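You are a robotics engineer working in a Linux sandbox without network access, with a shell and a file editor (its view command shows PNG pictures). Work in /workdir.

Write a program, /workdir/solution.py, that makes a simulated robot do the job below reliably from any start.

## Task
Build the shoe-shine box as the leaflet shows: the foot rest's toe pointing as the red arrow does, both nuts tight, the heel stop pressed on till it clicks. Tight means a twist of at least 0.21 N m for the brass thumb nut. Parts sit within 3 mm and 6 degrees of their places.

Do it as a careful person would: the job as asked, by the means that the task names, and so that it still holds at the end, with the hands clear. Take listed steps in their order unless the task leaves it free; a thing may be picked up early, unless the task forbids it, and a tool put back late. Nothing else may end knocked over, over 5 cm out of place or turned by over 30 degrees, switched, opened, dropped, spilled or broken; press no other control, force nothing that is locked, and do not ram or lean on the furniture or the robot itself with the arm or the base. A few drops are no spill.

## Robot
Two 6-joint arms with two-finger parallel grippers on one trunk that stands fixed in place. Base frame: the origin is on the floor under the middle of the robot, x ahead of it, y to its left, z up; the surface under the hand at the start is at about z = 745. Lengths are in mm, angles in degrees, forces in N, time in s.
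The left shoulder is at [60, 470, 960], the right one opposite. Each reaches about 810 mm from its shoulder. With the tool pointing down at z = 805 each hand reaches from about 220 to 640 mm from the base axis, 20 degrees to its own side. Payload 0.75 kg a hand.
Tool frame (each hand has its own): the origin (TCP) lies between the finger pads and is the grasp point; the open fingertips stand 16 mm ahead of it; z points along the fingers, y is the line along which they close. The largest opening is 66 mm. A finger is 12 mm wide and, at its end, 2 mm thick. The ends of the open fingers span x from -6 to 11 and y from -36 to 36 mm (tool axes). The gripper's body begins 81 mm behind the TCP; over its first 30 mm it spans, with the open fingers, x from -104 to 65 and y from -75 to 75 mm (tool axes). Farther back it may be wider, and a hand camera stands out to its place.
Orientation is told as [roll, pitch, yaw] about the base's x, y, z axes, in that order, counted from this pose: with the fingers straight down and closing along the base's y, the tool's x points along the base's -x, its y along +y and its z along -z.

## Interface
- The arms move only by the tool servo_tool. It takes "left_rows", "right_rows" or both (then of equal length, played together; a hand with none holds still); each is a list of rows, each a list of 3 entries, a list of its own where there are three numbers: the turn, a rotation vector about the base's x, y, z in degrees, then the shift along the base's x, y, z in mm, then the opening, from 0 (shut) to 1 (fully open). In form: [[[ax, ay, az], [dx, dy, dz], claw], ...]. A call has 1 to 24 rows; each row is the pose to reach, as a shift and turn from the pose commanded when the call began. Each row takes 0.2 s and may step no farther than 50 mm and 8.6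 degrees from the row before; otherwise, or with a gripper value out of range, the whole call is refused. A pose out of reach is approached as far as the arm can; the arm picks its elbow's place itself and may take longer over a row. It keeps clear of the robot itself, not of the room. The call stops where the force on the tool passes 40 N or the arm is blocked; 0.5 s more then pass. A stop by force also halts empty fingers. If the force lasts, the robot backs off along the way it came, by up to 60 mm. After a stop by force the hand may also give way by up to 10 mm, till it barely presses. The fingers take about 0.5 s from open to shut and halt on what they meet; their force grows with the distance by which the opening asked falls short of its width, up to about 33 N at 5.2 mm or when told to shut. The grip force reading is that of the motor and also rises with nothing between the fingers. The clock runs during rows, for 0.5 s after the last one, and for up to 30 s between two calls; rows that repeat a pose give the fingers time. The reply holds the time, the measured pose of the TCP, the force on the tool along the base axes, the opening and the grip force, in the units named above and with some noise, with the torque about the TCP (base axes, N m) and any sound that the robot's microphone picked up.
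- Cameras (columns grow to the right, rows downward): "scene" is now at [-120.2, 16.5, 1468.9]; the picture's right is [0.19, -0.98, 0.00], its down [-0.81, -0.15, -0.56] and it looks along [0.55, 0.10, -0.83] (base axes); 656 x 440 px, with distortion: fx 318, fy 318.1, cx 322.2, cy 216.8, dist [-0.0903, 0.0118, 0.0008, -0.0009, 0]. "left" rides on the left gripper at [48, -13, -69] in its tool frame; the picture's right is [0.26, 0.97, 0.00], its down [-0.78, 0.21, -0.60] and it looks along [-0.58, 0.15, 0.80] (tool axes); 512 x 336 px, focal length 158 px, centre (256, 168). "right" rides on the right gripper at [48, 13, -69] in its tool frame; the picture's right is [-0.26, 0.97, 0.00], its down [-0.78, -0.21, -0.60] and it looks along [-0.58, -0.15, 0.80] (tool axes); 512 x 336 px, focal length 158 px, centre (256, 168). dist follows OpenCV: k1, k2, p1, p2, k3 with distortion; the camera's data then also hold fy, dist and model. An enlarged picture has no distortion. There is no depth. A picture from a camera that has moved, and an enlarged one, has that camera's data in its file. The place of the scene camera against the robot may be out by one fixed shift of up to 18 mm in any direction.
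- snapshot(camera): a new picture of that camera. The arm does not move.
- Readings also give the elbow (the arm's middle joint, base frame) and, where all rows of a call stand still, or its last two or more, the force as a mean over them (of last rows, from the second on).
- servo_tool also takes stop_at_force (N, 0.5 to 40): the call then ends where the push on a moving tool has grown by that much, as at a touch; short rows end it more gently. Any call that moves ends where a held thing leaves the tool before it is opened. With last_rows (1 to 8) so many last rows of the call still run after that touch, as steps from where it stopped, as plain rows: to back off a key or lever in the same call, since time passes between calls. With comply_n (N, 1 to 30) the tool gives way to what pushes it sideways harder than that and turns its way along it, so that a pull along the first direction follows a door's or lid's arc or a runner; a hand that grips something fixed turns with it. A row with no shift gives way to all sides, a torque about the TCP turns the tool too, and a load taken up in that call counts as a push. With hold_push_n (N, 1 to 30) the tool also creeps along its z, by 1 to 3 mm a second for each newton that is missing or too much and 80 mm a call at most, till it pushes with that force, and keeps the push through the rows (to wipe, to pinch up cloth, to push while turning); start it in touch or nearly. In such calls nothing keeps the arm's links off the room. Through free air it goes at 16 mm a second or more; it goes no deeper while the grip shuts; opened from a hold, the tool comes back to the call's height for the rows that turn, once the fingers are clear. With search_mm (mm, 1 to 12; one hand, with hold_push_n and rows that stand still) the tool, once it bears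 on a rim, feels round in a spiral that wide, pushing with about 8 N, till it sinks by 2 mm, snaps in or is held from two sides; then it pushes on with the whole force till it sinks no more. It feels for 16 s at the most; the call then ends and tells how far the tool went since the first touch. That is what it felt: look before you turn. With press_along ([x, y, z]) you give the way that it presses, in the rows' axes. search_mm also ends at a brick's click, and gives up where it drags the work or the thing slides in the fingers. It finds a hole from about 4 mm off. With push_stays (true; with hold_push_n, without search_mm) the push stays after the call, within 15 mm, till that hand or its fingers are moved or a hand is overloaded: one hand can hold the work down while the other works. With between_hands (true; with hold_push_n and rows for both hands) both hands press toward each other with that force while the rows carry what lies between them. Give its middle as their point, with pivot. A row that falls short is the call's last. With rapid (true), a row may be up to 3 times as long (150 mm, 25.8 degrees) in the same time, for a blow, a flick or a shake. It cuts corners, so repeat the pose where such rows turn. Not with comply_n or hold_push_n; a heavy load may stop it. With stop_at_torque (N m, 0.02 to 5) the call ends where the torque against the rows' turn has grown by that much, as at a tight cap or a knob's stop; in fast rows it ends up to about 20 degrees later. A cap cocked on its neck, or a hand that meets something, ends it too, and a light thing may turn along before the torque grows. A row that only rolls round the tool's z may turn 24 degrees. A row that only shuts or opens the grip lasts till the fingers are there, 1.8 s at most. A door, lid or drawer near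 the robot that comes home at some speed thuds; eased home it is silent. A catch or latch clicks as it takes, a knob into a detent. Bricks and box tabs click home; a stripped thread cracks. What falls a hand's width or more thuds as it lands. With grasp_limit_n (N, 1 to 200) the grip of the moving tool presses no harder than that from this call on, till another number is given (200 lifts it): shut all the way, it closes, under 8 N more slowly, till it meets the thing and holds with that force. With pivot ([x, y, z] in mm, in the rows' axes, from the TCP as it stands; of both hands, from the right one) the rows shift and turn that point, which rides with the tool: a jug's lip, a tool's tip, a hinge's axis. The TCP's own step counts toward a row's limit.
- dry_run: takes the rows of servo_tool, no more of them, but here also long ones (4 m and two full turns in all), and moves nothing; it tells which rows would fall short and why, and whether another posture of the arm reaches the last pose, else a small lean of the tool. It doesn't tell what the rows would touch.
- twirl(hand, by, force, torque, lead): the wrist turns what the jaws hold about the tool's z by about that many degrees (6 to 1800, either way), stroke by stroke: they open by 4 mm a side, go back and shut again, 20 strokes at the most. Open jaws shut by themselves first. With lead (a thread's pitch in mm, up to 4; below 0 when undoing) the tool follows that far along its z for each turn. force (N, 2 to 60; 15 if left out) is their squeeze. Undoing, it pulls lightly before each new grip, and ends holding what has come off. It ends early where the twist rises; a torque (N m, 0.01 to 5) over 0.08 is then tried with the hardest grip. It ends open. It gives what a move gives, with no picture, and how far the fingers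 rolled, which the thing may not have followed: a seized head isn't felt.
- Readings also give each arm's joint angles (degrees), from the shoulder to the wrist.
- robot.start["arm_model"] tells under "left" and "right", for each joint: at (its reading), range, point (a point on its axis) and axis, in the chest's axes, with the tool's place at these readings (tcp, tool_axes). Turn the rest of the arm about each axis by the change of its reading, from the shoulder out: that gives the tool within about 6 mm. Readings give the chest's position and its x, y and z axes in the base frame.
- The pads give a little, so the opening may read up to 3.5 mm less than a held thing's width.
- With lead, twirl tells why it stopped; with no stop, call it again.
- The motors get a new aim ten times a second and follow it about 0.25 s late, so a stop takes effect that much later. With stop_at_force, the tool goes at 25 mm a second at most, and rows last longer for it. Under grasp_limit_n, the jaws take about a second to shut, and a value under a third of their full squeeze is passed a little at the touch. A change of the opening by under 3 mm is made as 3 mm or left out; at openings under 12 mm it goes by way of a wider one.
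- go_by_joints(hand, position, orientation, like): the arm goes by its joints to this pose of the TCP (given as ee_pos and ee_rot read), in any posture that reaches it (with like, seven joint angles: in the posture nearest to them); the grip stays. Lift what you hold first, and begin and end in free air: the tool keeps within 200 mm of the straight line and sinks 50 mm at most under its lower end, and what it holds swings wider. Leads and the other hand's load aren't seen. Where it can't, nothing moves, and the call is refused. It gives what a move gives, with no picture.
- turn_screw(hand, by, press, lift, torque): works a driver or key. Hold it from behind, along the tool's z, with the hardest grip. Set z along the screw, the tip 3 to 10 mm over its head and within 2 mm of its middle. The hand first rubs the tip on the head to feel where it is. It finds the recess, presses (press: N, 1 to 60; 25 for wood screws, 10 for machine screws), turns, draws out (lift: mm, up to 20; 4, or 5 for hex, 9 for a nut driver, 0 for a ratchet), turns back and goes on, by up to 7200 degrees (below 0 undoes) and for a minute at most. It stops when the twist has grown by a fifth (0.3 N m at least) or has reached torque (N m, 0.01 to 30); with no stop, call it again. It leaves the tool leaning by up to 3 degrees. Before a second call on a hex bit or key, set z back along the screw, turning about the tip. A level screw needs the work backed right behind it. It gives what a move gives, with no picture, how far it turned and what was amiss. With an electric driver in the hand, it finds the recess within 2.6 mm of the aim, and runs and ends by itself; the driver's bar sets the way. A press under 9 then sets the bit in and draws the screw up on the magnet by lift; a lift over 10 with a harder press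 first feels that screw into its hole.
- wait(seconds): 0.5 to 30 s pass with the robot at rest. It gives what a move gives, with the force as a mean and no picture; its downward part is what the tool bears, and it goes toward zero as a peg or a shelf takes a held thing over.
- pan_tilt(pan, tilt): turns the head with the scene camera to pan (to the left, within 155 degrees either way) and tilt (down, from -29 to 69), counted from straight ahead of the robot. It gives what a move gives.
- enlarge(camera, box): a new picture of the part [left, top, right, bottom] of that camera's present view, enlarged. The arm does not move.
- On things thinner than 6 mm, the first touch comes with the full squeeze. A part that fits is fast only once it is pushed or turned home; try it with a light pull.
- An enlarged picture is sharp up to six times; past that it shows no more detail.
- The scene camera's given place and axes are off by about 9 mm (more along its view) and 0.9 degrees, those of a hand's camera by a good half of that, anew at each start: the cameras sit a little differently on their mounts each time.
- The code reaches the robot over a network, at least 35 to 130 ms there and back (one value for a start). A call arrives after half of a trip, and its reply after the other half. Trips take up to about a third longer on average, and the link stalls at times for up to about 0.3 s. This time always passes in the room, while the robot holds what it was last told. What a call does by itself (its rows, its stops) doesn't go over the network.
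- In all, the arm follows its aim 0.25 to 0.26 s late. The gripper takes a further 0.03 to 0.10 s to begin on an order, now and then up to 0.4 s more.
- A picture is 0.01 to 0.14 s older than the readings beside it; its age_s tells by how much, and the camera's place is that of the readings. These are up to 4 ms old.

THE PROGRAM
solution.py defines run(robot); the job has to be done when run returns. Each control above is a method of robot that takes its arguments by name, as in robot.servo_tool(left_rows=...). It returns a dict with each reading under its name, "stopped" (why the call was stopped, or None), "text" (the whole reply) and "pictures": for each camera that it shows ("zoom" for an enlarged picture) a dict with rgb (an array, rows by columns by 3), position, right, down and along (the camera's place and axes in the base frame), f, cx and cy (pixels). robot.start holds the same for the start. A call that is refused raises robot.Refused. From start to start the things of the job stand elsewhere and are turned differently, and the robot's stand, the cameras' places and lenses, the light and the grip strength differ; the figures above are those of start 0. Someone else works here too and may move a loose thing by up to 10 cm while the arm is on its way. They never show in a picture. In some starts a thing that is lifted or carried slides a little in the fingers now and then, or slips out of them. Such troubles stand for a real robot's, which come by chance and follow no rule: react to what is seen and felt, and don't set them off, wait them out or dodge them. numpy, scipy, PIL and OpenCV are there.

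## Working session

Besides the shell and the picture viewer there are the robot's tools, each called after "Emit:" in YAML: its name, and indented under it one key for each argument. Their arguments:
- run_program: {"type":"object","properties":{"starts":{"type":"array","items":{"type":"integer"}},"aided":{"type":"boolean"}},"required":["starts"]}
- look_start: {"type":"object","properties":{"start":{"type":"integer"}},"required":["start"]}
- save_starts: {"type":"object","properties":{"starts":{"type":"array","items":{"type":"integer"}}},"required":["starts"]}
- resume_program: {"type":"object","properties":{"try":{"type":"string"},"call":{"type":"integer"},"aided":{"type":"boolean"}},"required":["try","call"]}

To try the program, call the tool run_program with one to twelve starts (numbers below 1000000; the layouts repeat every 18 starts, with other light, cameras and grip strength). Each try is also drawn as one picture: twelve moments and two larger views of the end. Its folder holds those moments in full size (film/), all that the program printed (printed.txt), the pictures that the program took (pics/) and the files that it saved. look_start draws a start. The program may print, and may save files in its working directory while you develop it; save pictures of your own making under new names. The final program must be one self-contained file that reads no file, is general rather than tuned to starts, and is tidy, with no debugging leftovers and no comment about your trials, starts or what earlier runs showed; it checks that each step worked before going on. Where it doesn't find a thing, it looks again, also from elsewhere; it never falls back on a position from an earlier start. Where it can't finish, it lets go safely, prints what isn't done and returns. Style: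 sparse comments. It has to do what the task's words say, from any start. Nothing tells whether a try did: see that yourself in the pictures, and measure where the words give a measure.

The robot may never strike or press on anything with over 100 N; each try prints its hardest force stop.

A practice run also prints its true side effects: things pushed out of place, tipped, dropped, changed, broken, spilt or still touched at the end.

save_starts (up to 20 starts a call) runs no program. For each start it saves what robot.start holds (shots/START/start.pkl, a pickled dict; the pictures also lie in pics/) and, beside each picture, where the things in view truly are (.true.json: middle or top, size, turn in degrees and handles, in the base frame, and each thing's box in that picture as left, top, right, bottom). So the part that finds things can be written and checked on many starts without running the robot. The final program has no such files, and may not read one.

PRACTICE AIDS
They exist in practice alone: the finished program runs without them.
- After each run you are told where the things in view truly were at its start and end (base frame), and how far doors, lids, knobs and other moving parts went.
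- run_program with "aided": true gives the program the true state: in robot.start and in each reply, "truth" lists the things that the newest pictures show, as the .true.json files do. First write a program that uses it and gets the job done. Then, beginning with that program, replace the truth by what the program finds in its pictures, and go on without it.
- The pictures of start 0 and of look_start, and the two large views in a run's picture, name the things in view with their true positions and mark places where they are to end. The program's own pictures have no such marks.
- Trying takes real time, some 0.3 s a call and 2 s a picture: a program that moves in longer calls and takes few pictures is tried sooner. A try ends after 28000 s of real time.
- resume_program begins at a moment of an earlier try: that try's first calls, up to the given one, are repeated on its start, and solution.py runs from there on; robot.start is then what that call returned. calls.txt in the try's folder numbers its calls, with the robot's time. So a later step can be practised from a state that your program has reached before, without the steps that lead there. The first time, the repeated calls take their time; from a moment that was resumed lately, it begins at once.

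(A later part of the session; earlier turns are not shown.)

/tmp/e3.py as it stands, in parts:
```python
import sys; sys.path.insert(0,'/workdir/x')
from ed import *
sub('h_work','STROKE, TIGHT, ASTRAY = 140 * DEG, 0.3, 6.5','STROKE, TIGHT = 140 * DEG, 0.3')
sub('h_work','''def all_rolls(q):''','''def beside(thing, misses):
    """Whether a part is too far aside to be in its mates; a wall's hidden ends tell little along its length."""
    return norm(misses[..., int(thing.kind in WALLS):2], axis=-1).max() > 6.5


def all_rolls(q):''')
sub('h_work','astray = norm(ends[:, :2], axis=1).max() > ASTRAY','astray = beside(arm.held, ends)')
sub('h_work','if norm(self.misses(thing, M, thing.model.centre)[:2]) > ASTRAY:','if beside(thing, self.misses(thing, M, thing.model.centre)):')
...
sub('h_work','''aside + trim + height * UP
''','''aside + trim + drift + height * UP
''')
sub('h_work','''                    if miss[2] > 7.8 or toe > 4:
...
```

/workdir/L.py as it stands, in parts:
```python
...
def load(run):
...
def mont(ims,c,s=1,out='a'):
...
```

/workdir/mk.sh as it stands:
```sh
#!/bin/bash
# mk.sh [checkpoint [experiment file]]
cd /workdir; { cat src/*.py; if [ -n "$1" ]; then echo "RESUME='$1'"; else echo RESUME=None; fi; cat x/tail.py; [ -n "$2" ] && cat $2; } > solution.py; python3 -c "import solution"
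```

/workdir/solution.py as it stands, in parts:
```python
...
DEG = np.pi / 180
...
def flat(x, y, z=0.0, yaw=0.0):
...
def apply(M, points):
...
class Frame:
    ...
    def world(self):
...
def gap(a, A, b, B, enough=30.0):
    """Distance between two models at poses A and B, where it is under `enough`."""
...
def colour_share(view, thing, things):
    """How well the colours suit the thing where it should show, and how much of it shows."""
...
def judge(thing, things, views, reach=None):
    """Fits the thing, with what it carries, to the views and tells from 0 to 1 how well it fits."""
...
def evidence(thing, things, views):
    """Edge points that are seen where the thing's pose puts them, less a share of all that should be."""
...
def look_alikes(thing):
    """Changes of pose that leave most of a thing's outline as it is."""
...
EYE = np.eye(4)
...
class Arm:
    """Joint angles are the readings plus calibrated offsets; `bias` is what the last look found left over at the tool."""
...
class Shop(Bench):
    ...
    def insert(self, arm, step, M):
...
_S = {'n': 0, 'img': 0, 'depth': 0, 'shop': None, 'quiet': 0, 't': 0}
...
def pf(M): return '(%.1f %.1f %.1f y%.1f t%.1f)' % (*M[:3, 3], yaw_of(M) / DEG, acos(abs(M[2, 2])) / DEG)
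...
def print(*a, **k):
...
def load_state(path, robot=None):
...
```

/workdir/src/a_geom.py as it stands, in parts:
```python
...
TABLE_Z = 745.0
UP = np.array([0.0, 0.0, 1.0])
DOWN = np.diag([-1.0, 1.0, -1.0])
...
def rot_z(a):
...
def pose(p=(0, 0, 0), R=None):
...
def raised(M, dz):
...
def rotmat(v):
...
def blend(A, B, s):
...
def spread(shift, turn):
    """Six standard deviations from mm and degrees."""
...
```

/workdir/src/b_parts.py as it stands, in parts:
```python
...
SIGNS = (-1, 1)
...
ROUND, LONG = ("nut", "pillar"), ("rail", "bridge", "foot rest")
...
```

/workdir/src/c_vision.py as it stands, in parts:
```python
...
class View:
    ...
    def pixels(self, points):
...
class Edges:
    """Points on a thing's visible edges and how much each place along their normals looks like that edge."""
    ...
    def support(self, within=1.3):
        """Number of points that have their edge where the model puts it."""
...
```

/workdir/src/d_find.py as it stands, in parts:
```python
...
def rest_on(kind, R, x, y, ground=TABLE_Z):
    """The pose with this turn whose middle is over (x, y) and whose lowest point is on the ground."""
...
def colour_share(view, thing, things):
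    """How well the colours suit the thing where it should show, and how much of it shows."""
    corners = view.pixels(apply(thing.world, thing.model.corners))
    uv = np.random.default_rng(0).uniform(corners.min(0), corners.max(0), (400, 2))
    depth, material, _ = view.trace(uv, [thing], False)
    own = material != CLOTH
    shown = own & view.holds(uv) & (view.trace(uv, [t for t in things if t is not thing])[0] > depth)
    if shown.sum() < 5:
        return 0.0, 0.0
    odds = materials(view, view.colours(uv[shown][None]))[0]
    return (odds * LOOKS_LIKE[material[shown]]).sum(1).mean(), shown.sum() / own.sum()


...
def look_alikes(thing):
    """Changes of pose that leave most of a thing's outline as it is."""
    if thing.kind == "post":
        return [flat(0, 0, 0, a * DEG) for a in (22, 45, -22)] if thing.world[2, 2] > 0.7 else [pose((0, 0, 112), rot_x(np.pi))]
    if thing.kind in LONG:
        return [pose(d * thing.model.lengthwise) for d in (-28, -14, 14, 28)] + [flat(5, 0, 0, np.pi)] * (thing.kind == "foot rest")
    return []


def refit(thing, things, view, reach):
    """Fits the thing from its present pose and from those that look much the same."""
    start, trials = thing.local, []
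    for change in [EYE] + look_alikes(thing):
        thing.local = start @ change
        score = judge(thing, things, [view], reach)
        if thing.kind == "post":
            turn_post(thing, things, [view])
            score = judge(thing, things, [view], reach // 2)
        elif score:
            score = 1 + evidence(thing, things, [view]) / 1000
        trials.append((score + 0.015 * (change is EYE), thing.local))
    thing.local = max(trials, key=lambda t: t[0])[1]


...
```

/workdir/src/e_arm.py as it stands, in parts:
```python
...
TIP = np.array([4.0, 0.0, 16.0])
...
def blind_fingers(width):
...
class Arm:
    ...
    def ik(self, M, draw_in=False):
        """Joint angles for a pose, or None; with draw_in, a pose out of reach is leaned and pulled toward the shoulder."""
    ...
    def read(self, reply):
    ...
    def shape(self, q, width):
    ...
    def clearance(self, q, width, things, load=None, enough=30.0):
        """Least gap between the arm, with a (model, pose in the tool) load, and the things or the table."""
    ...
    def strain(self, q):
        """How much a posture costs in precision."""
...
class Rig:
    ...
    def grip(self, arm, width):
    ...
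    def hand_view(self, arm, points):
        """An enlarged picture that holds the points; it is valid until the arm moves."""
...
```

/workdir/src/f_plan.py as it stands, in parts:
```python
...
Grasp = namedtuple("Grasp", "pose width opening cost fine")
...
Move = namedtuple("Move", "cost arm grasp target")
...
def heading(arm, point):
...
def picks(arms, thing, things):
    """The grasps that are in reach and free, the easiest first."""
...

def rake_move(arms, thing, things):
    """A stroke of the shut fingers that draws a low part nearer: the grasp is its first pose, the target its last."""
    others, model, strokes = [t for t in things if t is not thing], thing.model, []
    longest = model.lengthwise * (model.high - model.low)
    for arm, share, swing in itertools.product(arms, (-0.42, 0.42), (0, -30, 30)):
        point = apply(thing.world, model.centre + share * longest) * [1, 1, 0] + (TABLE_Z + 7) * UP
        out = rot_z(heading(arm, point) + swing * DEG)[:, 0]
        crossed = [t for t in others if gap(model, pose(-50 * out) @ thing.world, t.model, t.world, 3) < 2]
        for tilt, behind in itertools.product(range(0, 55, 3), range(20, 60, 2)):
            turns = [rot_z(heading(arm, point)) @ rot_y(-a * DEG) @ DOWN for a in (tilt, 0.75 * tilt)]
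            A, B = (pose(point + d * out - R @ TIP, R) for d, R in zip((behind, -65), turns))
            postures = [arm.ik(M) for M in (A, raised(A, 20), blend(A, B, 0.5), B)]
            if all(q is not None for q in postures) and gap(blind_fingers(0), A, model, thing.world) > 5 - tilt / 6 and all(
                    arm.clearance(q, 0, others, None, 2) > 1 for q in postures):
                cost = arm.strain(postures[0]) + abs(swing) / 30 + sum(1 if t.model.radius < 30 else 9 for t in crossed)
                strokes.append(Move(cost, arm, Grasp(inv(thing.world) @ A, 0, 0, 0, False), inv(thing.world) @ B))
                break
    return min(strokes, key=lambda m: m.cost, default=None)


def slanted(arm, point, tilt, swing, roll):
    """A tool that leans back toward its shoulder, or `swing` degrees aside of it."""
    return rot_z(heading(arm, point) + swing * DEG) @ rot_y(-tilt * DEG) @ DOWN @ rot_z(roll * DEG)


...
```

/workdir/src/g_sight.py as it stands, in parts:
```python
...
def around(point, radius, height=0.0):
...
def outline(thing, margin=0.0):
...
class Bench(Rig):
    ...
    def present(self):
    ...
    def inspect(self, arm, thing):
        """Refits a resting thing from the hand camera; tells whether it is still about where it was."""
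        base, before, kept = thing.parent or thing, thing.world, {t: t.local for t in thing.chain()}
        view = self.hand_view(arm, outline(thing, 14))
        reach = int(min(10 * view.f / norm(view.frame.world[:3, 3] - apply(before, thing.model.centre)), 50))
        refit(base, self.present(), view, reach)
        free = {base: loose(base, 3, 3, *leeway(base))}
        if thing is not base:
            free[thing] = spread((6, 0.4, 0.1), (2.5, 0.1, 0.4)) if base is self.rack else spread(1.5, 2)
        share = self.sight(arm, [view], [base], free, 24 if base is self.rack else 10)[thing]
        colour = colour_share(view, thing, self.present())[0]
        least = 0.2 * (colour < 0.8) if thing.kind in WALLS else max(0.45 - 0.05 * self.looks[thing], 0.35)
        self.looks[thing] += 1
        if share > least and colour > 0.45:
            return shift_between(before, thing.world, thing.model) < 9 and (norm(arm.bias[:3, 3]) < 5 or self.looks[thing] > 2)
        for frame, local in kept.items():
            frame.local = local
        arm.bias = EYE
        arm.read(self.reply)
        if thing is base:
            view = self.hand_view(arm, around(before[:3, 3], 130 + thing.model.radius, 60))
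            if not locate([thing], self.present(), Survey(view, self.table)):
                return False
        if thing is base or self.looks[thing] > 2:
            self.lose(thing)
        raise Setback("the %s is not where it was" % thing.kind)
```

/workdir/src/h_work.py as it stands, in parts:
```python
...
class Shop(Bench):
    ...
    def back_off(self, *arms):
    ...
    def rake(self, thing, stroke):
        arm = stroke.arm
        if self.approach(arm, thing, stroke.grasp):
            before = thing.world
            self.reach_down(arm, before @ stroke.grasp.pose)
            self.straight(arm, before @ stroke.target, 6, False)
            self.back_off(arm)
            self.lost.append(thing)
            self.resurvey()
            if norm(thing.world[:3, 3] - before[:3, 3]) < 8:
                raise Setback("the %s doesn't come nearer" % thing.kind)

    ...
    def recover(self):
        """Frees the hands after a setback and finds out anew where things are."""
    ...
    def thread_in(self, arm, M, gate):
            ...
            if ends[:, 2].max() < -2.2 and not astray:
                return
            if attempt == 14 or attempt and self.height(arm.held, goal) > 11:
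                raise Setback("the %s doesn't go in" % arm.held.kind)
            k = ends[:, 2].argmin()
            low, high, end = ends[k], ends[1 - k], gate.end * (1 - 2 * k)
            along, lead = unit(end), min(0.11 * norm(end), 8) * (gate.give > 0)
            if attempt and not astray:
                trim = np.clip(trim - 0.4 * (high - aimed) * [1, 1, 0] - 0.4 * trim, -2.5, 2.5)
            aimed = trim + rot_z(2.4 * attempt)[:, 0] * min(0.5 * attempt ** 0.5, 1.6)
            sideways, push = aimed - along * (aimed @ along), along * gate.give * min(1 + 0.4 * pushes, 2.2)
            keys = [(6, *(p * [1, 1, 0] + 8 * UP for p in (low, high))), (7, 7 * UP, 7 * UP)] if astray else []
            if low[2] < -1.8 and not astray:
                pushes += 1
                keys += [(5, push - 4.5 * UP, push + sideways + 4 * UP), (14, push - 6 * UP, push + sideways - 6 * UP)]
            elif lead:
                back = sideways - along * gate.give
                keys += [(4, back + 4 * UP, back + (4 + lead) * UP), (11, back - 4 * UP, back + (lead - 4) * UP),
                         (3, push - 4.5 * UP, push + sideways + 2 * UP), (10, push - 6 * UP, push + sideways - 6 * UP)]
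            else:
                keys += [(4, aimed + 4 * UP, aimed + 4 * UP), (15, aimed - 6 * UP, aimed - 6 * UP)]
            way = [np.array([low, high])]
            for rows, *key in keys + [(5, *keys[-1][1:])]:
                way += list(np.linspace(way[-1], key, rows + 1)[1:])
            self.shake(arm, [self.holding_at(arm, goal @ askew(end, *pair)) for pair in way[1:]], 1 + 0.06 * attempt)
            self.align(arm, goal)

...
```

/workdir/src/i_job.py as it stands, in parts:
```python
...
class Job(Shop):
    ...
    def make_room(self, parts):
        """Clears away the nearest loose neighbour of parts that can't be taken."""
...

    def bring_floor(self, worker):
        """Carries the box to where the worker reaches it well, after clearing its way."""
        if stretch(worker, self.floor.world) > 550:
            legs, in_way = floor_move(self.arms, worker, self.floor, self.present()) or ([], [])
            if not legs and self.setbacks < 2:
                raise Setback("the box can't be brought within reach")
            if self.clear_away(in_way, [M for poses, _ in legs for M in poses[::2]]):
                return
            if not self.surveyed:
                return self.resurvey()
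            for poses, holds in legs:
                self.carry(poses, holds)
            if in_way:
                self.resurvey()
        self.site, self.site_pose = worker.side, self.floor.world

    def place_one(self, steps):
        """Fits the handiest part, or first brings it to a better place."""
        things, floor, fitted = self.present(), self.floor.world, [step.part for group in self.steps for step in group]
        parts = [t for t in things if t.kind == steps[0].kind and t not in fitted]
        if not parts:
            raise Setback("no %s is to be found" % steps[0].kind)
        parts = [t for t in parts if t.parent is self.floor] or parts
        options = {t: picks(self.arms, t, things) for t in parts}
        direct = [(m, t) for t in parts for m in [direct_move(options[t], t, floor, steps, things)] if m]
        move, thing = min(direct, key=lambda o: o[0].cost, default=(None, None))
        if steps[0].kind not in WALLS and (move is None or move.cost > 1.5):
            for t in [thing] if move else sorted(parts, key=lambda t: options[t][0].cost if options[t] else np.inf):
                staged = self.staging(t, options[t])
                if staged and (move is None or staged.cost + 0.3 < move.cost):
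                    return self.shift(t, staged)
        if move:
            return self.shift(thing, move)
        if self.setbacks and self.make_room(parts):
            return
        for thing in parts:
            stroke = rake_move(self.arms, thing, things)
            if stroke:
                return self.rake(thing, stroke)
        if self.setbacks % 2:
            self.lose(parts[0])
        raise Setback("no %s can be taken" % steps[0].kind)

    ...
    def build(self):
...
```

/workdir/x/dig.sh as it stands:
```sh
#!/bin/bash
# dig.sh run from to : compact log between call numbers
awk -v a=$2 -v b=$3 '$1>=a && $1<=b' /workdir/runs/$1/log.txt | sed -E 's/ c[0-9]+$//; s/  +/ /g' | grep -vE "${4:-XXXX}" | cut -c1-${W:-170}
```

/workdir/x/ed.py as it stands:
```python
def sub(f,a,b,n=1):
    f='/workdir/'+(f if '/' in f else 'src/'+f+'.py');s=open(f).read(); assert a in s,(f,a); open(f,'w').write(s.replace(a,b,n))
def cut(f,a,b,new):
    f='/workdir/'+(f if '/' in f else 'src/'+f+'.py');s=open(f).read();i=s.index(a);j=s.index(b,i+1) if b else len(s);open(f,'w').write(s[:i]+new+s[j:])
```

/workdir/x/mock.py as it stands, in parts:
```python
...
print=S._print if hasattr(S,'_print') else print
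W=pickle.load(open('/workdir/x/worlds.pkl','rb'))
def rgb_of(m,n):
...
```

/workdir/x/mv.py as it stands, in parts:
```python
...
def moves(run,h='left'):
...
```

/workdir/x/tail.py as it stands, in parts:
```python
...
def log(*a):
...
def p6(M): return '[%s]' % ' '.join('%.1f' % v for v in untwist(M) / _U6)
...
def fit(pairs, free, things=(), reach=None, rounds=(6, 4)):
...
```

View /workdir/v/a.png

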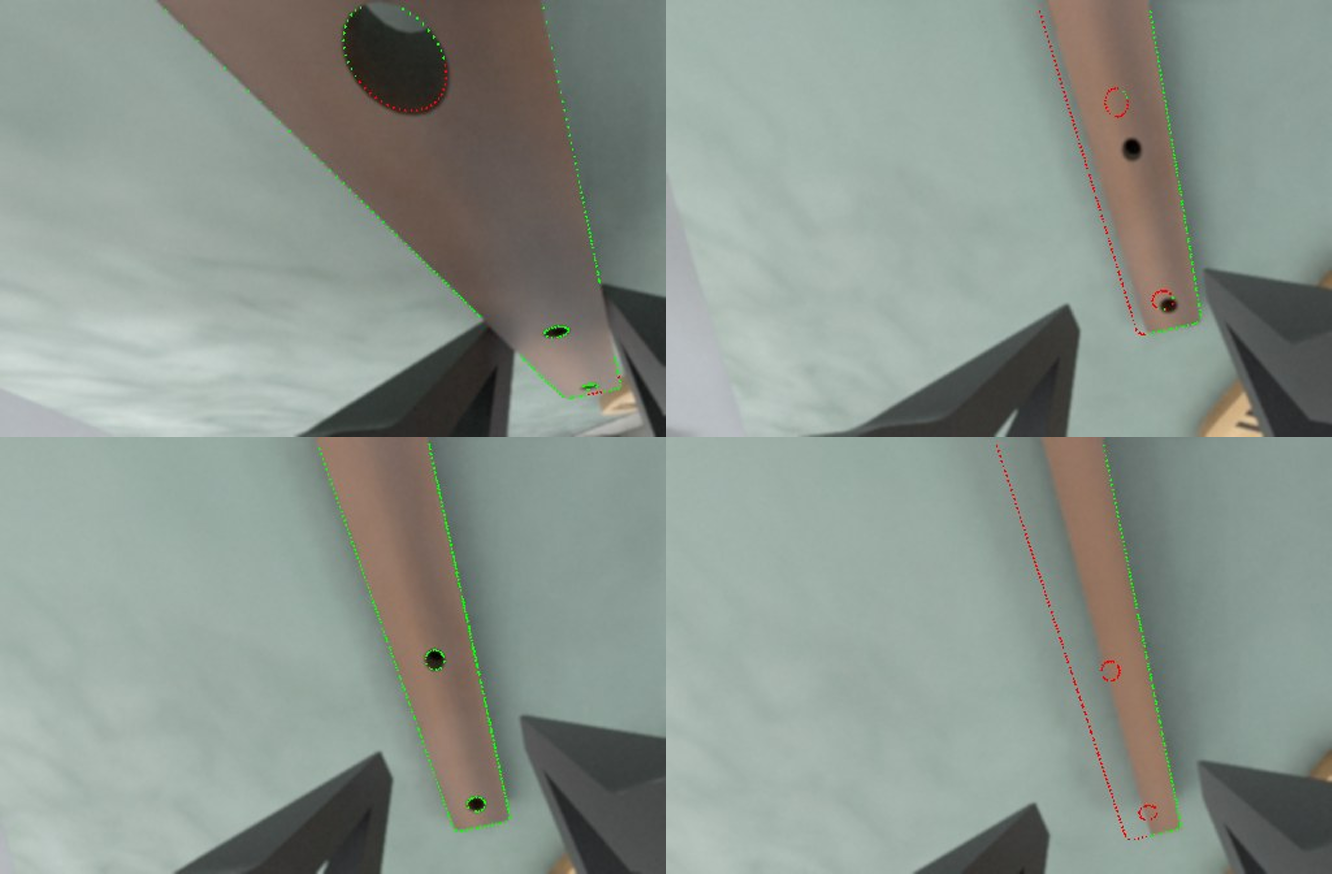

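```bash
cd /workdir; W=120 x/dig.sh 033_start2025 534 612 "CK|park|fit#"; echo; W=120 x/dig.sh 033_start2023 1070 1112 "CK|park|fit#"; echo;  W=170 x/dig.sh 033_start2023 250 266 "CK|park|fit#"; echo; W=170 x/dig.sh 033_start2023 424 446 "CK|park|fit#[0-9]+ (floo|brid|foot|pill|nut|heel|rail)"; echo; W=170 x/dig.sh 033_start2023 690 712 "CK|park|fit#[0-9]+ (floo|foot|pill|nut|heel|rail)"
```

```text
 534 insert R rail (-112.0 0.0 105.0 y180.0 t0.0) t879
 540 off [1.4 0.8 10.0 0.5 -1.3 -0.1]
 540 thread_in R (-112.0 0.0 105.0 y180.0 t0.0) . t886
 544 off [3.0 -0.6 0.1 -0.3 -0.7 0.0]
 548 off [-1.0 -0.2 -2.0 0.0 -0.5 -0.1]
 552 off [1.0 -0.7 -0.3 -0.1 -0.2 -0.1]
 556 off [0.5 0.0 -2.8 -0.1 -0.5 -0.1]
 556 thread_in R (-112.0 0.0 105.0 y180.0 t0.0) . t920
 560 off [-0.6 -0.8 -1.0 -0.0 -0.4 0.0]
 564 off [0.5 -0.9 0.1 -0.1 -0.3 -0.3]
 568 off [0.5 -1.0 0.1 -0.3 -0.4 0.0]
 572 off [0.5 -0.9 0.0 -0.2 -0.3 -0.4]
 576 off [0.6 -0.9 0.1 -0.4 -0.5 -0.2]
 580 off [0.5 -1.0 0.0 -0.2 -0.3 -0.2]
 584 off [0.2 0.0 -0.7 -0.3 -0.7 -0.3]
 588 off [0.5 -0.9 0.1 -0.2 -0.4 -0.3]
 592 off [0.4 -0.3 -0.0 -0.2 -0.3 -0.1]
 596 off [-0.1 -0.3 -2.3 -0.2 -0.5 -0.4]
 596 thread_in R (-112.0 0.0 105.0 y180.0 t0.0) . t1004
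 600 off [0.4 -0.9 -0.8 -0.2 -0.6 0.1]
 604 off [0.5 -0.1 -1.1 -0.9 -0.5 -0.1]
 608 off [0.4 -0.7 -3.1 -0.2 -0.4 -0.2]
 608 seat R (-112.0 0.0 105.0 y180.0 t0.0) t1030
 609 mv miss [0.75 0.62 3.67] [ 0.24 -0.16 -0. ] F [-0.4 0.2 5.5] w 27.0
 612 off [0.4 -0.6 1.0 0.1 -0.2 -0.1]
 612 let_go R floor(298.1 -110.5 745.0 y-89.3 t0.1) t1035

1070 insert R foot rest (0.0 0.0 168.0 y0.0 t0.0) t1905
1075 off [0.6 -0.7 3.4 0.4 -0.8 -0.3]
1075 thread_in R (0.0 0.0 168.0 y0.0 t0.0) . t1911
1079 off [1.2 0.6 -0.2 0.3 -0.6 -0.1]
1083 off [4.2 0.3 -5.4 0.1 5.4 -0.0]
1087 off [4.1 0.0 -5.5 0.1 5.3 0.3]
1091 off [1.7 0.6 -5.5 0.1 5.2 -0.3]
1095 off [2.1 -1.1 -5.1 -0.3 5.5 0.3]
1099 off [2.6 -0.6 -4.7 -0.1 4.7 0.3]
1103 off [3.7 0.8 -5.2 0.2 4.9 -0.9]
1107 off [1.9 -1.9 -4.8 -0.5 1.3 0.7]
1107 seat R (0.0 0.0 168.0 y0.0 t0.0) t1995
1108 mv miss [-0.86 -1.89 2.56] [ 0.17 -0.02 0.19] F [-2.3 -3. 3.1] w 53.6
1111 off [1.6 -1.0 -0.3 -0.4 -0.5 0.2]
1111 let_go R floor(298.2 -115.2 745.1 y-90.4 t0.1) t2002

 250 PLACED post [0.5 0.3 0.1 0.2 0.2 0.1] 0.82
 250 PLACED post [0.5 0.3 0.1 0.2 0.1 0.1] 0.82
 250 approach L post(838.4 400.7 744.9 y13.5 t0.0) g(-12.3 2.2 109.1 y170.0 t62.0) t442
 252 inspect L post(838.4 400.7 744.9 y13.5 t0.0) t455
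 253 -> True
 253 -> True
 253 pick L post(839.6 402.0 743.7 y11.6 t0.1) g(-12.3 2.2 109.1 y170.0 t62.0) t455
 255 mv miss [ 1.02 -1. 3.57] [ 0. -0.45 -0.03] F [-2.2 -0.4 1.3] w 21.1
 256 mv miss [ 1.38 -0.47 3.51] [-0.09 -0.23 0.15] F [ 3.7 -0.7 -2.6] w 21.1
 257 mv miss [2.59 0.41 7.5 ] [-0.22 -0.42 0.5 ] F [ 4. -0.5 -2.1] w 21.1
 261 put L (550.0 225.0 745.0 y45.0 t0.0) t466
 263 PRINT Setback: the left arm has no free way
 263 recover t474
 264 resurvey t476

 424 inspect L end wall(646.3 444.4 749.5 y89.3 t0.6) t736
 425 fit#266 rack:0.46/239 divi:0.61/40 end :0.53/342 | T[0.9 -0.6 -3.4 -0.0 -0.0 -0.1] rack[-2.4 0.6 -0.4 -0.0 0.0 -0.1] end [-0.6 0.8 -0.0 2.3 -0.0 0.3]
 425 -> False
 425 -> False
 425 approach L end wall(639.2 438.3 747.8 y90.1 t2.7) g(28.4 0.0 79.9 y0.0 t12.0) t736
 426 inspect L end wall(639.2 438.3 747.8 y90.1 t2.7) t738
 427 fit#267 rack:0.23/234 end :0.03/188 | T[0.0 0.2 -0.3 0.5 -0.3 0.1] rack[0.9 -0.4 -0.0 -0.0 0.0 0.1] end [5.1 -0.2 -0.0 -0.5 0.0 0.1]
 427 PRINT Setback: the end wall is not where it was
 427 recover t738
 427 resurvey t738
 436 fit#269 rack:0.57/324 divi:0.86/196 end :0.46/157 | rack[7.0 7.0 0.9 0.1 -0.2 -0.6]
 436 search t751
 436 approach L end wall(646.2 444.2 748.9 y89.5 t2.5) g(28.4 0.0 79.9 y0.0 t12.0) t751
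 437 inspect L end wall(646.2 444.2 748.9 y89.5 t2.5) t759
 438 fit#279 rack:0.46/250 end :0.55/185 | T[-0.5 0.1 2.1 -0.4 -0.1 -0.1] rack[-0.0 -0.3 0.2 0.0 -0.0 -0.1] end [-0.1 0.4 -0.0 -0.0 -0.0 -0.0]
 438 -> True
 438 -> True
 438 pick L end wall(642.6 439.3 747.5 y90.0 t2.2) g(28.4 0.0 79.9 y0.0 t12.0) t759
 440 mv miss [ 0.08 -2.38 1.76] [0.05 0.14 0.16] F [-3. -0.8 1.1] w 17.8
 441 mv miss [-0.36 -2.04 0.33] [-0.04 0.16 0.06] F [3.9 0. 0.2] w 17.8
 442 mv miss [ 0.41 -1.56 -0.07] [ 0.08 -0.02 -0.39] F [ 0.4 -0.7 0.8] w 17.8
 446 fit#280 end :0.45/292 | end [3.0 -0.5 1.0 -0.5 -1.0 -0.1]
 446 fit#281 end :0.43/286 | end [5.6 -0.8 3.6 -0.5 0.2 0.2]
 446 fit#282 end :0.44/285 | end [5.8 -0.6 4.3 -0.3 0.4 0.2]
 446 insert L end wall (119.5 0.0 21.0 y90.0 t0.0) t769

 691 inspect R bridge(559.9 -79.1 744.8 y1.5 t0.1) t1199
 692 fit#424 brid:0.54/279 | T[-0.0 0.0 -0.2 0.0 0.1 -0.0] brid[0.2 -0.0 -0.0 0.0 -0.0 0.0]
 692 -> False
 692 -> False
 692 approach R bridge(592.5 -77.1 744.4 y1.8 t0.1) g(-2.5 0.0 20.9 y0.0 t30.0) t1199
 693 inspect R bridge(592.5 -77.1 744.4 y1.8 t0.1) t1202
 694 fit#425 brid:0.45/268 | T[-0.0 0.0 -0.2 0.0 -0.0 -0.0] brid[0.3 -0.0 -0.0 0.0 0.0 0.0]
 695 lose bridge(592.5 -77.1 744.4 y1.8 t0.1) t1202
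 695 PRINT Setback: the bridge is not where it was
 695 recover t1202
 695 resurvey t1202
 705 fit#427 rack:0.65/252 | rack[-1.6 0.0 -0.0 0.0 0.1 -0.2]
 705 search t1220
 705 approach R bridge(560.0 -79.0 744.8 y1.5 t0.1) g(0.1 0.0 21.1 y0.0 t18.0) t1220
 707 inspect R bridge(560.0 -79.0 744.8 y1.5 t0.1) t1232
 708 fit#434 brid:0.78/274 | T[-0.1 0.0 -0.3 0.1 0.0 -0.0] brid[0.1 -0.2 -0.0 0.0 -0.0 0.0]
 708 -> True
 708 -> True
 708 pick R bridge(559.0 -78.4 744.2 y1.9 t0.0) g(0.1 0.0 21.1 y0.0 t18.0) t1232
 710 mv miss [-1.16 -0.72 1.4 ] [-0.09 0.19 0.21] F [-5.5 -4.9 1.1] w 52.9
 711 mv miss [-0.54 0.28 0.5 ] [-0.06 0.39 0.01] F [-5.5 -5.7 1.3] w 52.9
```

```bash
cd /workdir; python3 -c "
import L,glob
L.mont(['runs/033_start2023/ov/%s_0.jpg'%k for k in (424,425,434,267)],2,1.2)"; ls runs/033_start2024/ck | tr '\n' ' '; cat x/e3.py | head -30
```

```text
118.pkl 120.pkl 148.pkl 150.pkl 170.pkl 197.pkl 200.pkl 216.pkl 252.pkl 281.pkl 309.pkl 338.pkl 372.pkl 409.pkl 425.pkl 441.pkl 457.pkl 466.pkl 483.pkl 523.pkl 538.pkl 541.pkl 55.pkl 562.pkl 565.pkl 584.pkl 603.pkl 622.pkl 625.pkl 637.pkl 654.pkl 657.pkl 673.pkl 676.pkl 694.pkl 697.pkl 701.pkl 74.pkl 76.pkl MOST_SETBACKS = 2
def experiment(self, extra):
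    step, M = extra; arm = self.arms[1]
    self.insert(arm, step, M)
    self.build(); self.finish(); truth(self, apply(self.floor.world, (0, 0, 170)), 'foot', 'floor')
```

View /workdir/v/a.png

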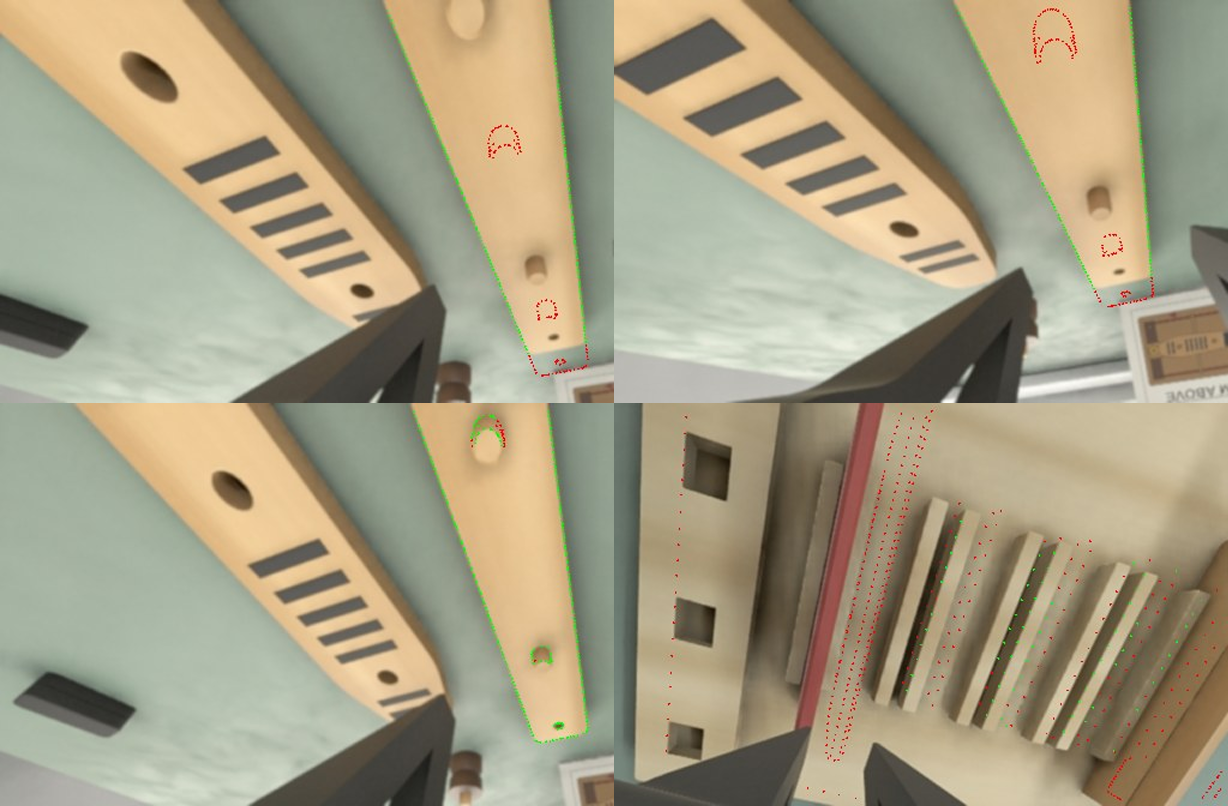

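```bash
cd /tmp; export OMP_NUM_THREADS=1 OPENBLAS_NUM_THREADS=1; cat > /tmp/t1.py <<'EOF'
import sys;sys.path.insert(0,'/workdir')
import solution as S
from solution import *
S._S['quiet']=1;print=S._print
pairs,free,things,reach=load_state('/workdir/runs/033_start2023/dump/424.pkl')
view,th=pairs[0]
start=flat(559.9,-79.1,744.8,1.5*DEG)
reach=int(min(10*view.f/norm(view.frame.world[:3,3]-apply(start,th.model.centre)),50));print(reach,view.f)
for ch in [EYE]+look_alikes(th):
    th.local=start@ch
    s=judge(th,things,[view],reach);e=Edges(view,th,things,4,3000)
    print(ch[0,3],S.pf(th.local),'%.2f'%s,'ev %.0f'%evidence(th,things,[view]),e.count,'%.0f'%e.support(2),colour_share(view,th,things),min(gap(th.model,th.world,t.model,t.world,0) for t in things if t is not th))
EOF
python3 /tmp/t1.py; sed -n 60,119p /workdir/src/c_vision.py
```

```text
20 262.3
0.0 (558.6 -78.2 744.5 y1.8 t0.0) 0.00 ev 111 265 217 (np.float32(0.99812526), np.float64(0.029411764705882353)) 0
-28.0 (539.7 -78.8 744.4 y1.8 t0.0) 0.00 ev 56 231 148 (0.0, 0.0) 0
-14.0 (549.0 -78.5 744.4 y1.8 t0.0) 0.00 ev 73 231 165 (0.0, 0.0) 0
14.0 (575.0 -77.7 744.5 y1.8 t0.0) 0.42 ev 44 294 162 (np.float32(0.9972527), np.float64(0.1043956043956044)) 0
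28.0 (592.3 -77.1 744.4 y1.8 t0.0) 0.49 ev 45 280 157 (np.float32(0.9474977), np.float64(0.20833333333333334)) 0
    t = tone(view.colours(uv[view.holds(uv, 3)][None]))[0]
    t = t[t[:, 2] > np.median(t[:, 2]) - 0.6]
    return np.median(t[t[:, 0] < np.percentile(t[:, 0], 10) + 0.08], axis=0) - [0, 0, 4.78]


def mismatch(view, rgb, material):
    """Squared distance of colours from the materials' tones; red or green at full scale may be brighter than it shows."""
    d = tone(rgb) - view.cloth - TONE_MEAN[material]
    d = np.einsum("...ij,...j->...i", TONE_ROOT[material], d)
    d[..., :2] *= 1 - np.clip((rgb[..., :2] - 238) / 14, 0, 0.9) * (d[..., :2] * [-1, 1] > 0)
    return (d * d).sum(-1)


def likeness(view, rgb, material):
    """From 0 to 1: how well the colours suit the materials."""
    return np.ones(rgb.shape[:-1]) if view.cloth is None else 1 / (1 + (mismatch(view, rgb, material) / 16) ** 2)


def materials(view, rgb):
    """The probability of each material, along a new last axis."""
    odds = np.full(rgb.shape[:-1] + (len(TONES),), 1e-9, np.float32)
    for m in (CLOTH, PINE, WALNUT, RED, BRASS, BLACK, BIRCH, PAPER):
        odds[..., m] = np.linalg.det(TONE_ROOT[m]) ** 0.7 / (1 + mismatch(view, rgb, m) / 6) ** 4
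    odds[..., PAPER] *= np.clip((252 - rgb[..., 0]) / 10, 0.1, 1)
    return odds / odds.sum(-1, keepdims=True)


class Edges:
    """Points on a thing's visible edges and how much each place along their normals looks like that edge."""

    def __init__(self, view, thing, things, reach, most=350):
        self.view, self.thing, self.reach, self.count = view, thing, reach, 0
        model, M = thing.model, inv(view.frame.world) @ thing.world
        to_eye = inv(M)[:3, 3] - model.points
        front_a, front_b = (to_eye * model.side_a).sum(1) > 0, (to_eye * model.side_b).sum(1) > 0
        i = np.nonzero(np.where(model.smooth, front_a != front_b, front_a | front_b))[0]
        p = apply(M, model.points[i])
        uv = view.project(p)
        step = view.project(p + model.steps[i] @ M[:3, :3].T) - uv
        length = norm(step, axis=1) * (view.holds(uv, 5) & (p[:, 2] > 20))
        keep = np.diff(np.cumsum(length) // max(3.0, length.sum() / (3 * most)), prepend=0) > 0
        if not keep.any():
            return
        i, p, uv, along = i[keep], p[keep], uv[keep], unit(step[keep])
        across = along[:, ::-1] * [1, -1]
        things = [thing] + [t for t in things if t is not thing]
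        depth, material, normal = view.trace(np.vstack([uv, uv - 2.5 * across, uv + 2.5 * across]), things, subject=thing)
        material, normal = material.reshape(3, -1)[1:], normal.reshape(3, -1, 3)[1:]
        keep = (depth[:len(uv)] > norm(p, axis=1) - 0.4) & (material != ROBOT).all(0)
        keep &= (material[0] != material[1]) | ((normal[0] * normal[1]).sum(1) < 0.8)
        keep = np.nonzero(keep)[0]
        keep = keep[::len(keep) // most + 1]
        self.count = len(keep)
        if self.count:
            self.index, self.p, self.uv, self.across = i[keep], p[keep], uv[keep], across[keep]
            self.material, self.normal = material[:, keep], normal[:, keep]
            self.search(along[keep])

    def search(self, along):
        view, offsets = self.view, np.arange(-self.reach - 3, self.reach + 4)
```

```bash
cd /workdir; sed -n 8,45p src/c_vision.py; cat > /tmp/e4.py <<'EOF'
import sys; sys.path.insert(0,'/workdir/x')
from ed import *
sub('d_find','''    corners = view.pixels(apply(thing.world, thing.model.corners))
''','''    size = np.array(view.rgb.shape[1::-1])
    corners = np.clip(view.pixels(apply(thing.world, thing.model.corners)), -0.4 * size, 1.4 * size)
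''')
sub('d_find','''def refit(thing, things, view, reach):
    """Fits the thing from its present pose and from those that look much the same."""
    start, trials = thing.local, []
    for change in [EYE] + look_alikes(thing):
''','''def on_edge(thing):
    return thing.kind in LONG and thing.world[2, 2] < 0.5


def rolls(thing):
    """Changes of pose that set a long part on its edge, or flat again."""
    M, model = thing.world, thing.model
    place = *apply(M, model.centre)[:2], apply(M, model.corners)[:, 2].min()
    turns = [M[:3, :3] @ rotmat(s * np.pi / 2 * model.lengthwise) for s in SIGNS if thing.kind in LONG]
    return [inv(M) @ rest_on(thing.kind, R, *place) for R in turns if R[2, 2] > -0.5]


def refit(thing, things, view, reach, changes=()):
    """Fits the thing from its present pose and from those that look much the same."""
    start, trials = thing.local, []
    for change in [EYE, *look_alikes(thing), *changes]:
''')
sub('d_find','''[flat(5, 0, 0, np.pi)] * (thing.kind == "foot rest")''','''[flat(5, 0, 0, np.pi)] * (thing.kind == "foot rest")''')
sub('g_sight','refit(base, self.present(), view, reach)','refit(base, self.present(), view, reach, rolls(base))')
cut('f_plan','def rake_move(arms, thing, things):','def slanted(','''def rake_move(arms, thing, things):
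    """A stroke of the shut fingers that draws a low part nearer or tips it off its edge, from the grasp's pose to the target."""
    others, model, tipping, strokes = [t for t in things if t is not thing], thing.model, on_edge(thing), []
    longest = model.lengthwise * (model.high - model.low)
    height = apply(thing.world, model.corners)[:, 2].max() - 7 if tipping else TABLE_Z + 7
    for arm, share, swing in itertools.product(arms, *(((0,), (0,)) if tipping else ((-0.42, 0.42), (0, -30, 30)))):
        point = apply(thing.world, model.centre + share * longest) * [1, 1, 0] + height * UP
        out = thing.world[:3, 2] if tipping else rot_z(heading(arm, point) + swing * DEG)[:, 0]
        end = point - 25 * out + 6 * UP if tipping else point - 65 * out
        crossed = [t for t in others if gap(model, pose(-50 * out) @ thing.world, t.model, t.world, 3) < 2]
        for tilt, behind in itertools.product(range(0, 55, 3), range(20, 60, 2)):
            turns = [slanted(arm, point, a, 0, 0) for a in (tilt, 0.75 * tilt)]
            A, B = (pose(p - R @ TIP, R) for p, R in zip((point + behind * out, end), turns))
            postures = [arm.ik(M) for M in (A, raised(A, 20), blend(A, B, 0.5), B)]
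            if all(q is not None for q in postures) and gap(blind_fingers(0), A, model, thing.world) > 5 - tilt / 6 and all(
                    arm.clearance(q, 0, others, None, 2) > 1 for q in postures):
                cost = arm.strain(postures[0]) + abs(swing) / 30 + sum(1 if t.model.radius < 30 else 9 for t in crossed)
                strokes.append(Move(cost, arm, Grasp(inv(thing.world) @ A, 0, 0, 0, False), inv(thing.world) @ B))
                break
    return min(strokes, key=lambda m: m.cost, default=None)


''')
sub('i_job','''        options = {t: picks(self.arms, t, things) for t in parts}
''','''        if self.rake_one([t for t in parts if on_edge(t)]):
            return
        options = {t: picks(self.arms, t, things) for t in parts}
''')
sub('i_job','''        if self.setbacks and self.make_room(parts):
            return
        for thing in parts:
            stroke = rake_move(self.arms, thing, things)
            if stroke:
                return self.rake(thing, stroke)
''','''        if self.setbacks and self.make_room(parts) or self.rake_one(parts):
            return
''')
sub('i_job','''    def bring_floor(self, worker):''','''    def rake_one(self, parts):
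        """Pushes the first of the parts for which there is a stroke; tells whether there is one."""
        for thing in parts:
            stroke = rake_move(self.arms, thing, self.present())
            if stroke:
                self.rake(thing, stroke)
                return True
        return False

    def bring_floor(self, worker):''')
sub('h_work',"the %s doesn't come nearer","the %s doesn't follow the fingers")
sub('h_work','trim = np.clip(trim - 0.4 * (high - aimed) * [1, 1, 0] - 0.4 * trim, -2.5, 2.5)','trim = np.clip(0.8 * trim - 0.5 * (high - aimed + trim) * [1, 1, 0], -3, 3)')
sub('h_work','if low[2] < -1.8 and not astray:','if low[2] < -1.8 and norm(end) > 50 and not astray:')
sub('h_work','keys += [(4, aimed + 4 * UP, aimed + 4 * UP), (15,','keys += [(6, aimed + 4 * UP, aimed + 4 * UP), (15,')
EOF
python3 /tmp/e4.py; grep -n "trim" src/h_work.py
```

```text
    def __init__(self, picture, frame, cloth=None, blockers=()):
        self.frame, self.cloth, self.blockers = frame, cloth, list(blockers)
        self.f, self.centre = picture["f"], np.array([picture["cx"], picture["cy"]]) - 0.5
        self.rgb = cv2.GaussianBlur(picture["rgb"].astype(np.float32), (0, 0), 0.8)
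        self.size = np.array(self.rgb.shape[1::-1])

    def project(self, p):
        return self.centre + self.f * p[..., :2] / np.maximum(p[..., 2:], 1.0)

    def pixels(self, points):
        return self.project(apply(inv(self.frame.world), points))

    def holds(self, uv, margin=0):
        return ((uv >= margin) & (uv <= self.size - 1 - margin)).all(-1)

    def rays(self, uv):
        return unit(np.c_[(uv - self.centre) / self.f, np.ones(len(uv))]) @ self.frame.world[:3, :3].T

    def colours(self, uv, image=None):
        uv = uv.astype(np.float32)
        return cv2.remap(self.rgb if image is None else image, uv[..., 0], uv[..., 1], cv2.INTER_LINEAR,
                         borderMode=cv2.BORDER_REPLICATE)

    def trace(self, uv, things, blocked=True, subject=None):
        """Distance, material and surface normal of what each pixel shows; the subject wins over what it touches."""
        eye, rays = self.frame.world[:3, 3], self.rays(uv)
        depth = (eye[2] - TABLE_Z + 2) / np.maximum(-rays[:, 2], 1e-3)
        material, normal = np.full(len(uv), CLOTH), np.tile(UP, (len(uv), 1))
        for thing in itertools.chain(things, self.blockers if blocked else ()):
            M, model = thing.world, thing.model
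            to_centre = apply(M, model.centre) - eye
            near = np.nonzero(to_centre @ to_centre - np.maximum(rays @ to_centre, 0) ** 2 < model.radius ** 2)[0]
            if len(near):
                t, plane = model.cast((eye - M[:3, 3]) @ M[:3, :3], rays[near] @ M[:3, :3])
                t += 2.5 * (subject not in (None, thing) and thing.kind is not None)
                hit = t < depth[near]
                near, plane = near[hit], plane[hit]
                depth[near], material[near] = t[hit], model.material[model.owner[plane]]
233:        goal, trim, pushes = raised(M, gate.height), np.zeros(3), 0
245:                trim = np.clip(0.8 * trim - 0.5 * (high - aimed + trim) * [1, 1, 0], -3, 3)
246:            aimed = trim + rot_z(2.4 * attempt)[:, 0] * min(0.5 * attempt ** 0.5, 1.6)
277:        at, trim, drift, tries, looks = self.misses(arm.held, M, np.zeros(3)), np.zeros(3), np.zeros(3), 0, 0
280:            start, at, looks = at, aside + trim + 12 * UP, looks + 1
287:            trim = np.clip(trim - 0.7 * error, -5, 5)
291:                    start, at = at, aside + trim + drift + height * UP
```

```bash
cd /workdir; cat > /tmp/e5.py <<'EOF'
import sys; sys.path.insert(0,'/workdir/x')
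from ed import *
sub('h_work','trim = np.clip(0.8 * trim - 0.5 * (high - aimed + trim) * [1, 1, 0], -3, 3)','trim = np.clip(0.55 * trim - 0.45 * (high - aimed) * [1, 1, 0], -4, 4)')
sub('d_find','''    size = np.array(view.rgb.shape[1::-1])
''','')
sub('d_find','-0.4 * size, 1.4 * size','-0.4 * view.size, 1.4 * view.size')
EOF
python3 /tmp/e5.py; ./mk.sh; cd /tmp;  export OMP_NUM_THREADS=1 OPENBLAS_NUM_THREADS=1; python3 /tmp/t1.py; cat > /tmp/t2.py <<'EOF'
import sys;sys.path.insert(0,'/workdir')
import solution as S
from solution import *
S._S['quiet']=1;print=S._print
for n in (330,341,342,353,364,375,386):
    pairs,free,things,reach=load_state('/workdir/runs/033_start2024/dump/%d.pkl'%n)
    view,th=pairs[0]
    reach=int(min(10*view.f/norm(view.frame.world[:3,3]-apply(th.world,th.model.centre)),50));a=S.pf(th.world)
    t0=time.time();refit(th,things,view,reach,rolls(th));print(n,a,S.pf(th.world),'%.2f'%judge(th,things,[view]),Edges(view,th,things,4).share(),'%.1fs'%(time.time()-t0))
    if on_edge(th):
        m=rake_move([Arm('left'),Arm('right')],th,things);print(m and (m.arm.name,m.cost,S.pf(th.world@m.grasp.pose),S.pf(th.world@m.target),th.world[:3,2]))
EOF
python3 /tmp/t2.py
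```

```text
20 262.3
0.0 (558.6 -78.2 744.5 y1.8 t0.0) 0.75 ev 111 265 217 (np.float32(0.99729246), np.float64(0.4875)) 0
-28.0 (539.7 -78.8 744.4 y1.8 t0.0) 0.66 ev 56 231 148 (np.float32(0.9899228), np.float64(0.46987951807228917)) 0
-14.0 (549.0 -78.5 744.4 y1.8 t0.0) 0.69 ev 73 231 165 (np.float32(0.99757195), np.float64(0.4691358024691358)) 0
14.0 (575.0 -77.7 744.5 y1.8 t0.0) 0.63 ev 44 294 162 (np.float32(0.98181766), np.float64(0.5775862068965517)) 0
28.0 (592.3 -77.1 744.4 y1.8 t0.0) 0.64 ev 45 280 157 (np.float32(0.9406243), np.float64(0.6013513513513513)) 0
330 (630.2 -348.3 742.8 y134.9 t0.1) (630.3 -348.3 742.7 y134.8 t0.1) 0.86 0.8871423402353846 0.5s
341 (640.0 -348.9 743.2 y136.5 t0.1) (630.0 -339.3 757.4 y136.4 t90.0) 0.73 0.7812937706127785 0.3s
('right', np.float64(0.4913615995958422), '(654.2 -358.6 780.9 y12.3 t3.0)', '(620.3 -326.1 786.9 y12.3 t2.3)', array([ 0.73, -0.69, -0.  ]))
342 (640.7 -348.8 743.1 y136.4 t0.1) (624.9 -345.5 757.3 y136.3 t90.0) 0.76 0.8339091472158102 0.3s
('right', np.float64(2.7599647943447363), '(649.7 -364.8 780.7 y0.0 t0.0)', '(615.6 -332.4 786.7 y0.0 t0.0)', array([ 0.72, -0.69, -0.  ]))
353 (644.7 -353.4 743.1 y135.2 t0.1) (629.6 -349.1 757.2 y135.2 t90.0) 0.75 0.838699408748941 0.3s
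('right', np.float64(0.1018855470287238), '(653.2 -369.0 780.7 y11.4 t3.0)', '(620.0 -335.9 786.6 y11.4 t2.2)', array([ 0.71, -0.7 , -0.  ]))
364 (655.3 -357.6 743.1 y134.3 t0.1) (649.4 -363.2 757.3 y134.4 t90.0) 0.74 0.8057319831527017 0.4s
('right', np.float64(0.019317688795524465), '(632.7 -343.6 780.9 y10.8 t6.0)', '(664.5 -375.7 786.9 y10.8 t4.5)', array([-0.7 ,  0.72, -0.  ]))
375 (656.6 -358.4 743.1 y133.9 t0.1) (643.1 -357.0 757.6 y134.0 t90.0) 0.72 0.6790383064928965 0.4s
('right', np.float64(0.22121914886032462), '(666.2 -376.9 781.5 y10.4 t6.0)', '(633.9 -343.1 787.4 y10.4 t4.5)', array([ 0.7 , -0.72, -0.  ]))
386 (652.5 -369.2 745.2 y133.9 t0.0) (650.1 -371.5 759.2 y133.8 t90.0) 0.76 0.8636160142022717 0.4s
('right', np.float64(0.019313241641310312), '(633.7 -351.6 782.5 y10.0 t6.0)', '(665.3 -384.0 788.5 y10.0 t4.5)', array([-0.69,  0.72, -0.  ]))
```

```bash
cd /workdir; cat > x/e4.py <<'EOF'
MOST_SETBACKS = 4
def experiment(self, extra):
    arm = self.arms[1]; f = open('/workdir/runs/033_start2024/moves.pkl', 'rb')
    while True:
        d = pickle.load(f).get('right')
        if d and d['n'] == 549: break
    arm.aim, arm.opening, arm.slack, arm.bias = d['track'][-1], d['opening'], d['slack'], EYE; arm.read(self.reply); _S['n'] = 549
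    rail = min((t for t in self.things if t.kind == 'rail'), key=lambda t: norm(t.world[:2, 3] - (630, -348)))
    rail.local = flat(630.4, -348.1, 742.8, 134.8 * DEG)
    for k in range(2):
        v = self.hand_view(arm, outline(rail, 8)); v2 = self.hand_view(arm, around(apply(arm.tool.world, TIP), 25))
        if k == 0:
            fit([(v, rail), (v2, rail)], {rail: spread(3, 1.5)}, self.present(), 30)
            log('tip in rail', p6(inv(rail.world) @ arm.tool.world @ pose(TIP, DOWN)), pf(rail.world))
        cv2.imwrite('look%d.png' % k, np.hstack([v.rgb, v2.rgb])[..., ::-1])
        if k == 0: self.grip(arm, 0); log('width', arm.width)
    self.grip(arm, 41); self.back_off(arm)
    adv = self.advance
    def advance():
        if arm.held is None and all(s.done for s in self.steps[4]): raise KeyboardInterrupt
        adv()
    self.advance = advance
    self.recover(); self.build()
EOF
./mk.sh runs/033_start2024/ck/541.pkl x/e4.py; tail -3 runs/033_start2024/calls.txt; sed -n 548,551p runs/033_start2024/calls.txt | cut -c1-100
```

```text
708 1156.7 s servo_tool
709 1162.2 s servo_tool
710 1163.0 s servo_tool
548 914.4 s servo_tool
549 915.4 s servo_tool
550 916.5 s servo_tool
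551 917.7 s servo_tool
```

Emit:
resume_program:
  try: "033_start2024"
  call: 549

```text
start 2024: the program ran to its end; ended at 941 s after 35 calls; force stops 0; side effects: none; picture: runs/034_start2024/film.png
truly, at the start (base frame, mm): shine box floor middle [474.0, 61.0, 817.0], turned 155.0 degrees; grooved corner post middle [394.0, 430.0, 800.0], turned 159.0 degrees; grooved corner post middle [799.0, 473.0, 800.0], turned -156.0 degrees; grooved corner post middle [683.0, 144.0, 800.0], turned -59.0 degrees; grooved corner post middle [577.0, 249.0, 800.0], turned 103.0 degrees; notched side wall middle [513.0, 416.0, 778.0], turned -92.0 degrees; tall end wall middle [607.0, 413.0, 792.0], turned -92.0 degrees; notched side wall middle [560.0, 414.0, 778.0], turned -92.0 degrees; tall end wall middle [654.0, 411.0, 792.0], turned -92.0 degrees; eared divider middle [466.0, 418.0, 778.0], turned -92.0 degrees; cross rail middle [714.0, -310.0, 752.0], turned -101.0 degrees; turned pillar middle [495.0, -450.0, 767.0], turned -175.0 degrees; cross rail middle [712.0, -403.0, 752.0], turned 97.0 degrees; turned pillar middle [368.0, -192.0, 767.0], turned -163.0 degrees; long bridge bar middle [620.0, -120.0, 757.0], turned 0.0 degrees; sole-shaped foot rest middle [685.0, -209.0, 756.0], turned 11.0 degrees
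truly, at the end (base frame, mm): shine box floor middle [293.0, -111.0, 817.0], turned 89.0 degrees; grooved corner post middle [225.0, -222.0, 807.0], turned 179.0 degrees; grooved corner post middle [357.0, -224.0, 807.0], turned -92.0 degrees; grooved corner post middle [361.0, 0.0, 807.0], turned 0.0 degrees; grooved corner post middle [229.0, 2.0, 807.0], turned 89.0 degrees; notched side wall middle [219.0, -110.0, 793.0], turned -91.0 degrees; tall end wall middle [295.0, 8.0, 807.0], turned -1.0 degrees; notched side wall middle [367.0, -113.0, 793.0], turned -91.0 degrees; tall end wall middle [291.0, -231.0, 807.0], turned -1.0 degrees; eared divider middle [293.0, -112.0, 794.0], turned -1.0 degrees; cross rail middle [614.0, -355.0, 759.0], turned -38.0 degrees; turned pillar middle [495.0, -450.0, 767.0], turned -175.0 degrees; cross rail middle [292.0, -223.0, 858.0], turned 89.0 degrees; turned pillar middle [463.0, -277.0, 767.0], turned -162.0 degrees; long bridge bar middle [620.0, -120.0, 757.0], turned 0.0 degrees; sole-shaped foot rest middle [685.0, -209.0, 756.0], turned 11.0 degrees
[ WARN:0@1225.081] global loadsave.cpp:1063 imwrite_ Unsupported depth image for selected encoder is fallbacked to CV_8U.
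Setback: Can't get local object 'experiment.<locals>.advance'
Setback: Can't get local object 'experiment.<locals>.advance'
Setback: Can't get local object 'experiment.<locals>.advance'
Setback: Can't get local object 'experiment.<locals>.advance'
EXC KeyboardInterrupt()
placed 10 of 18
```

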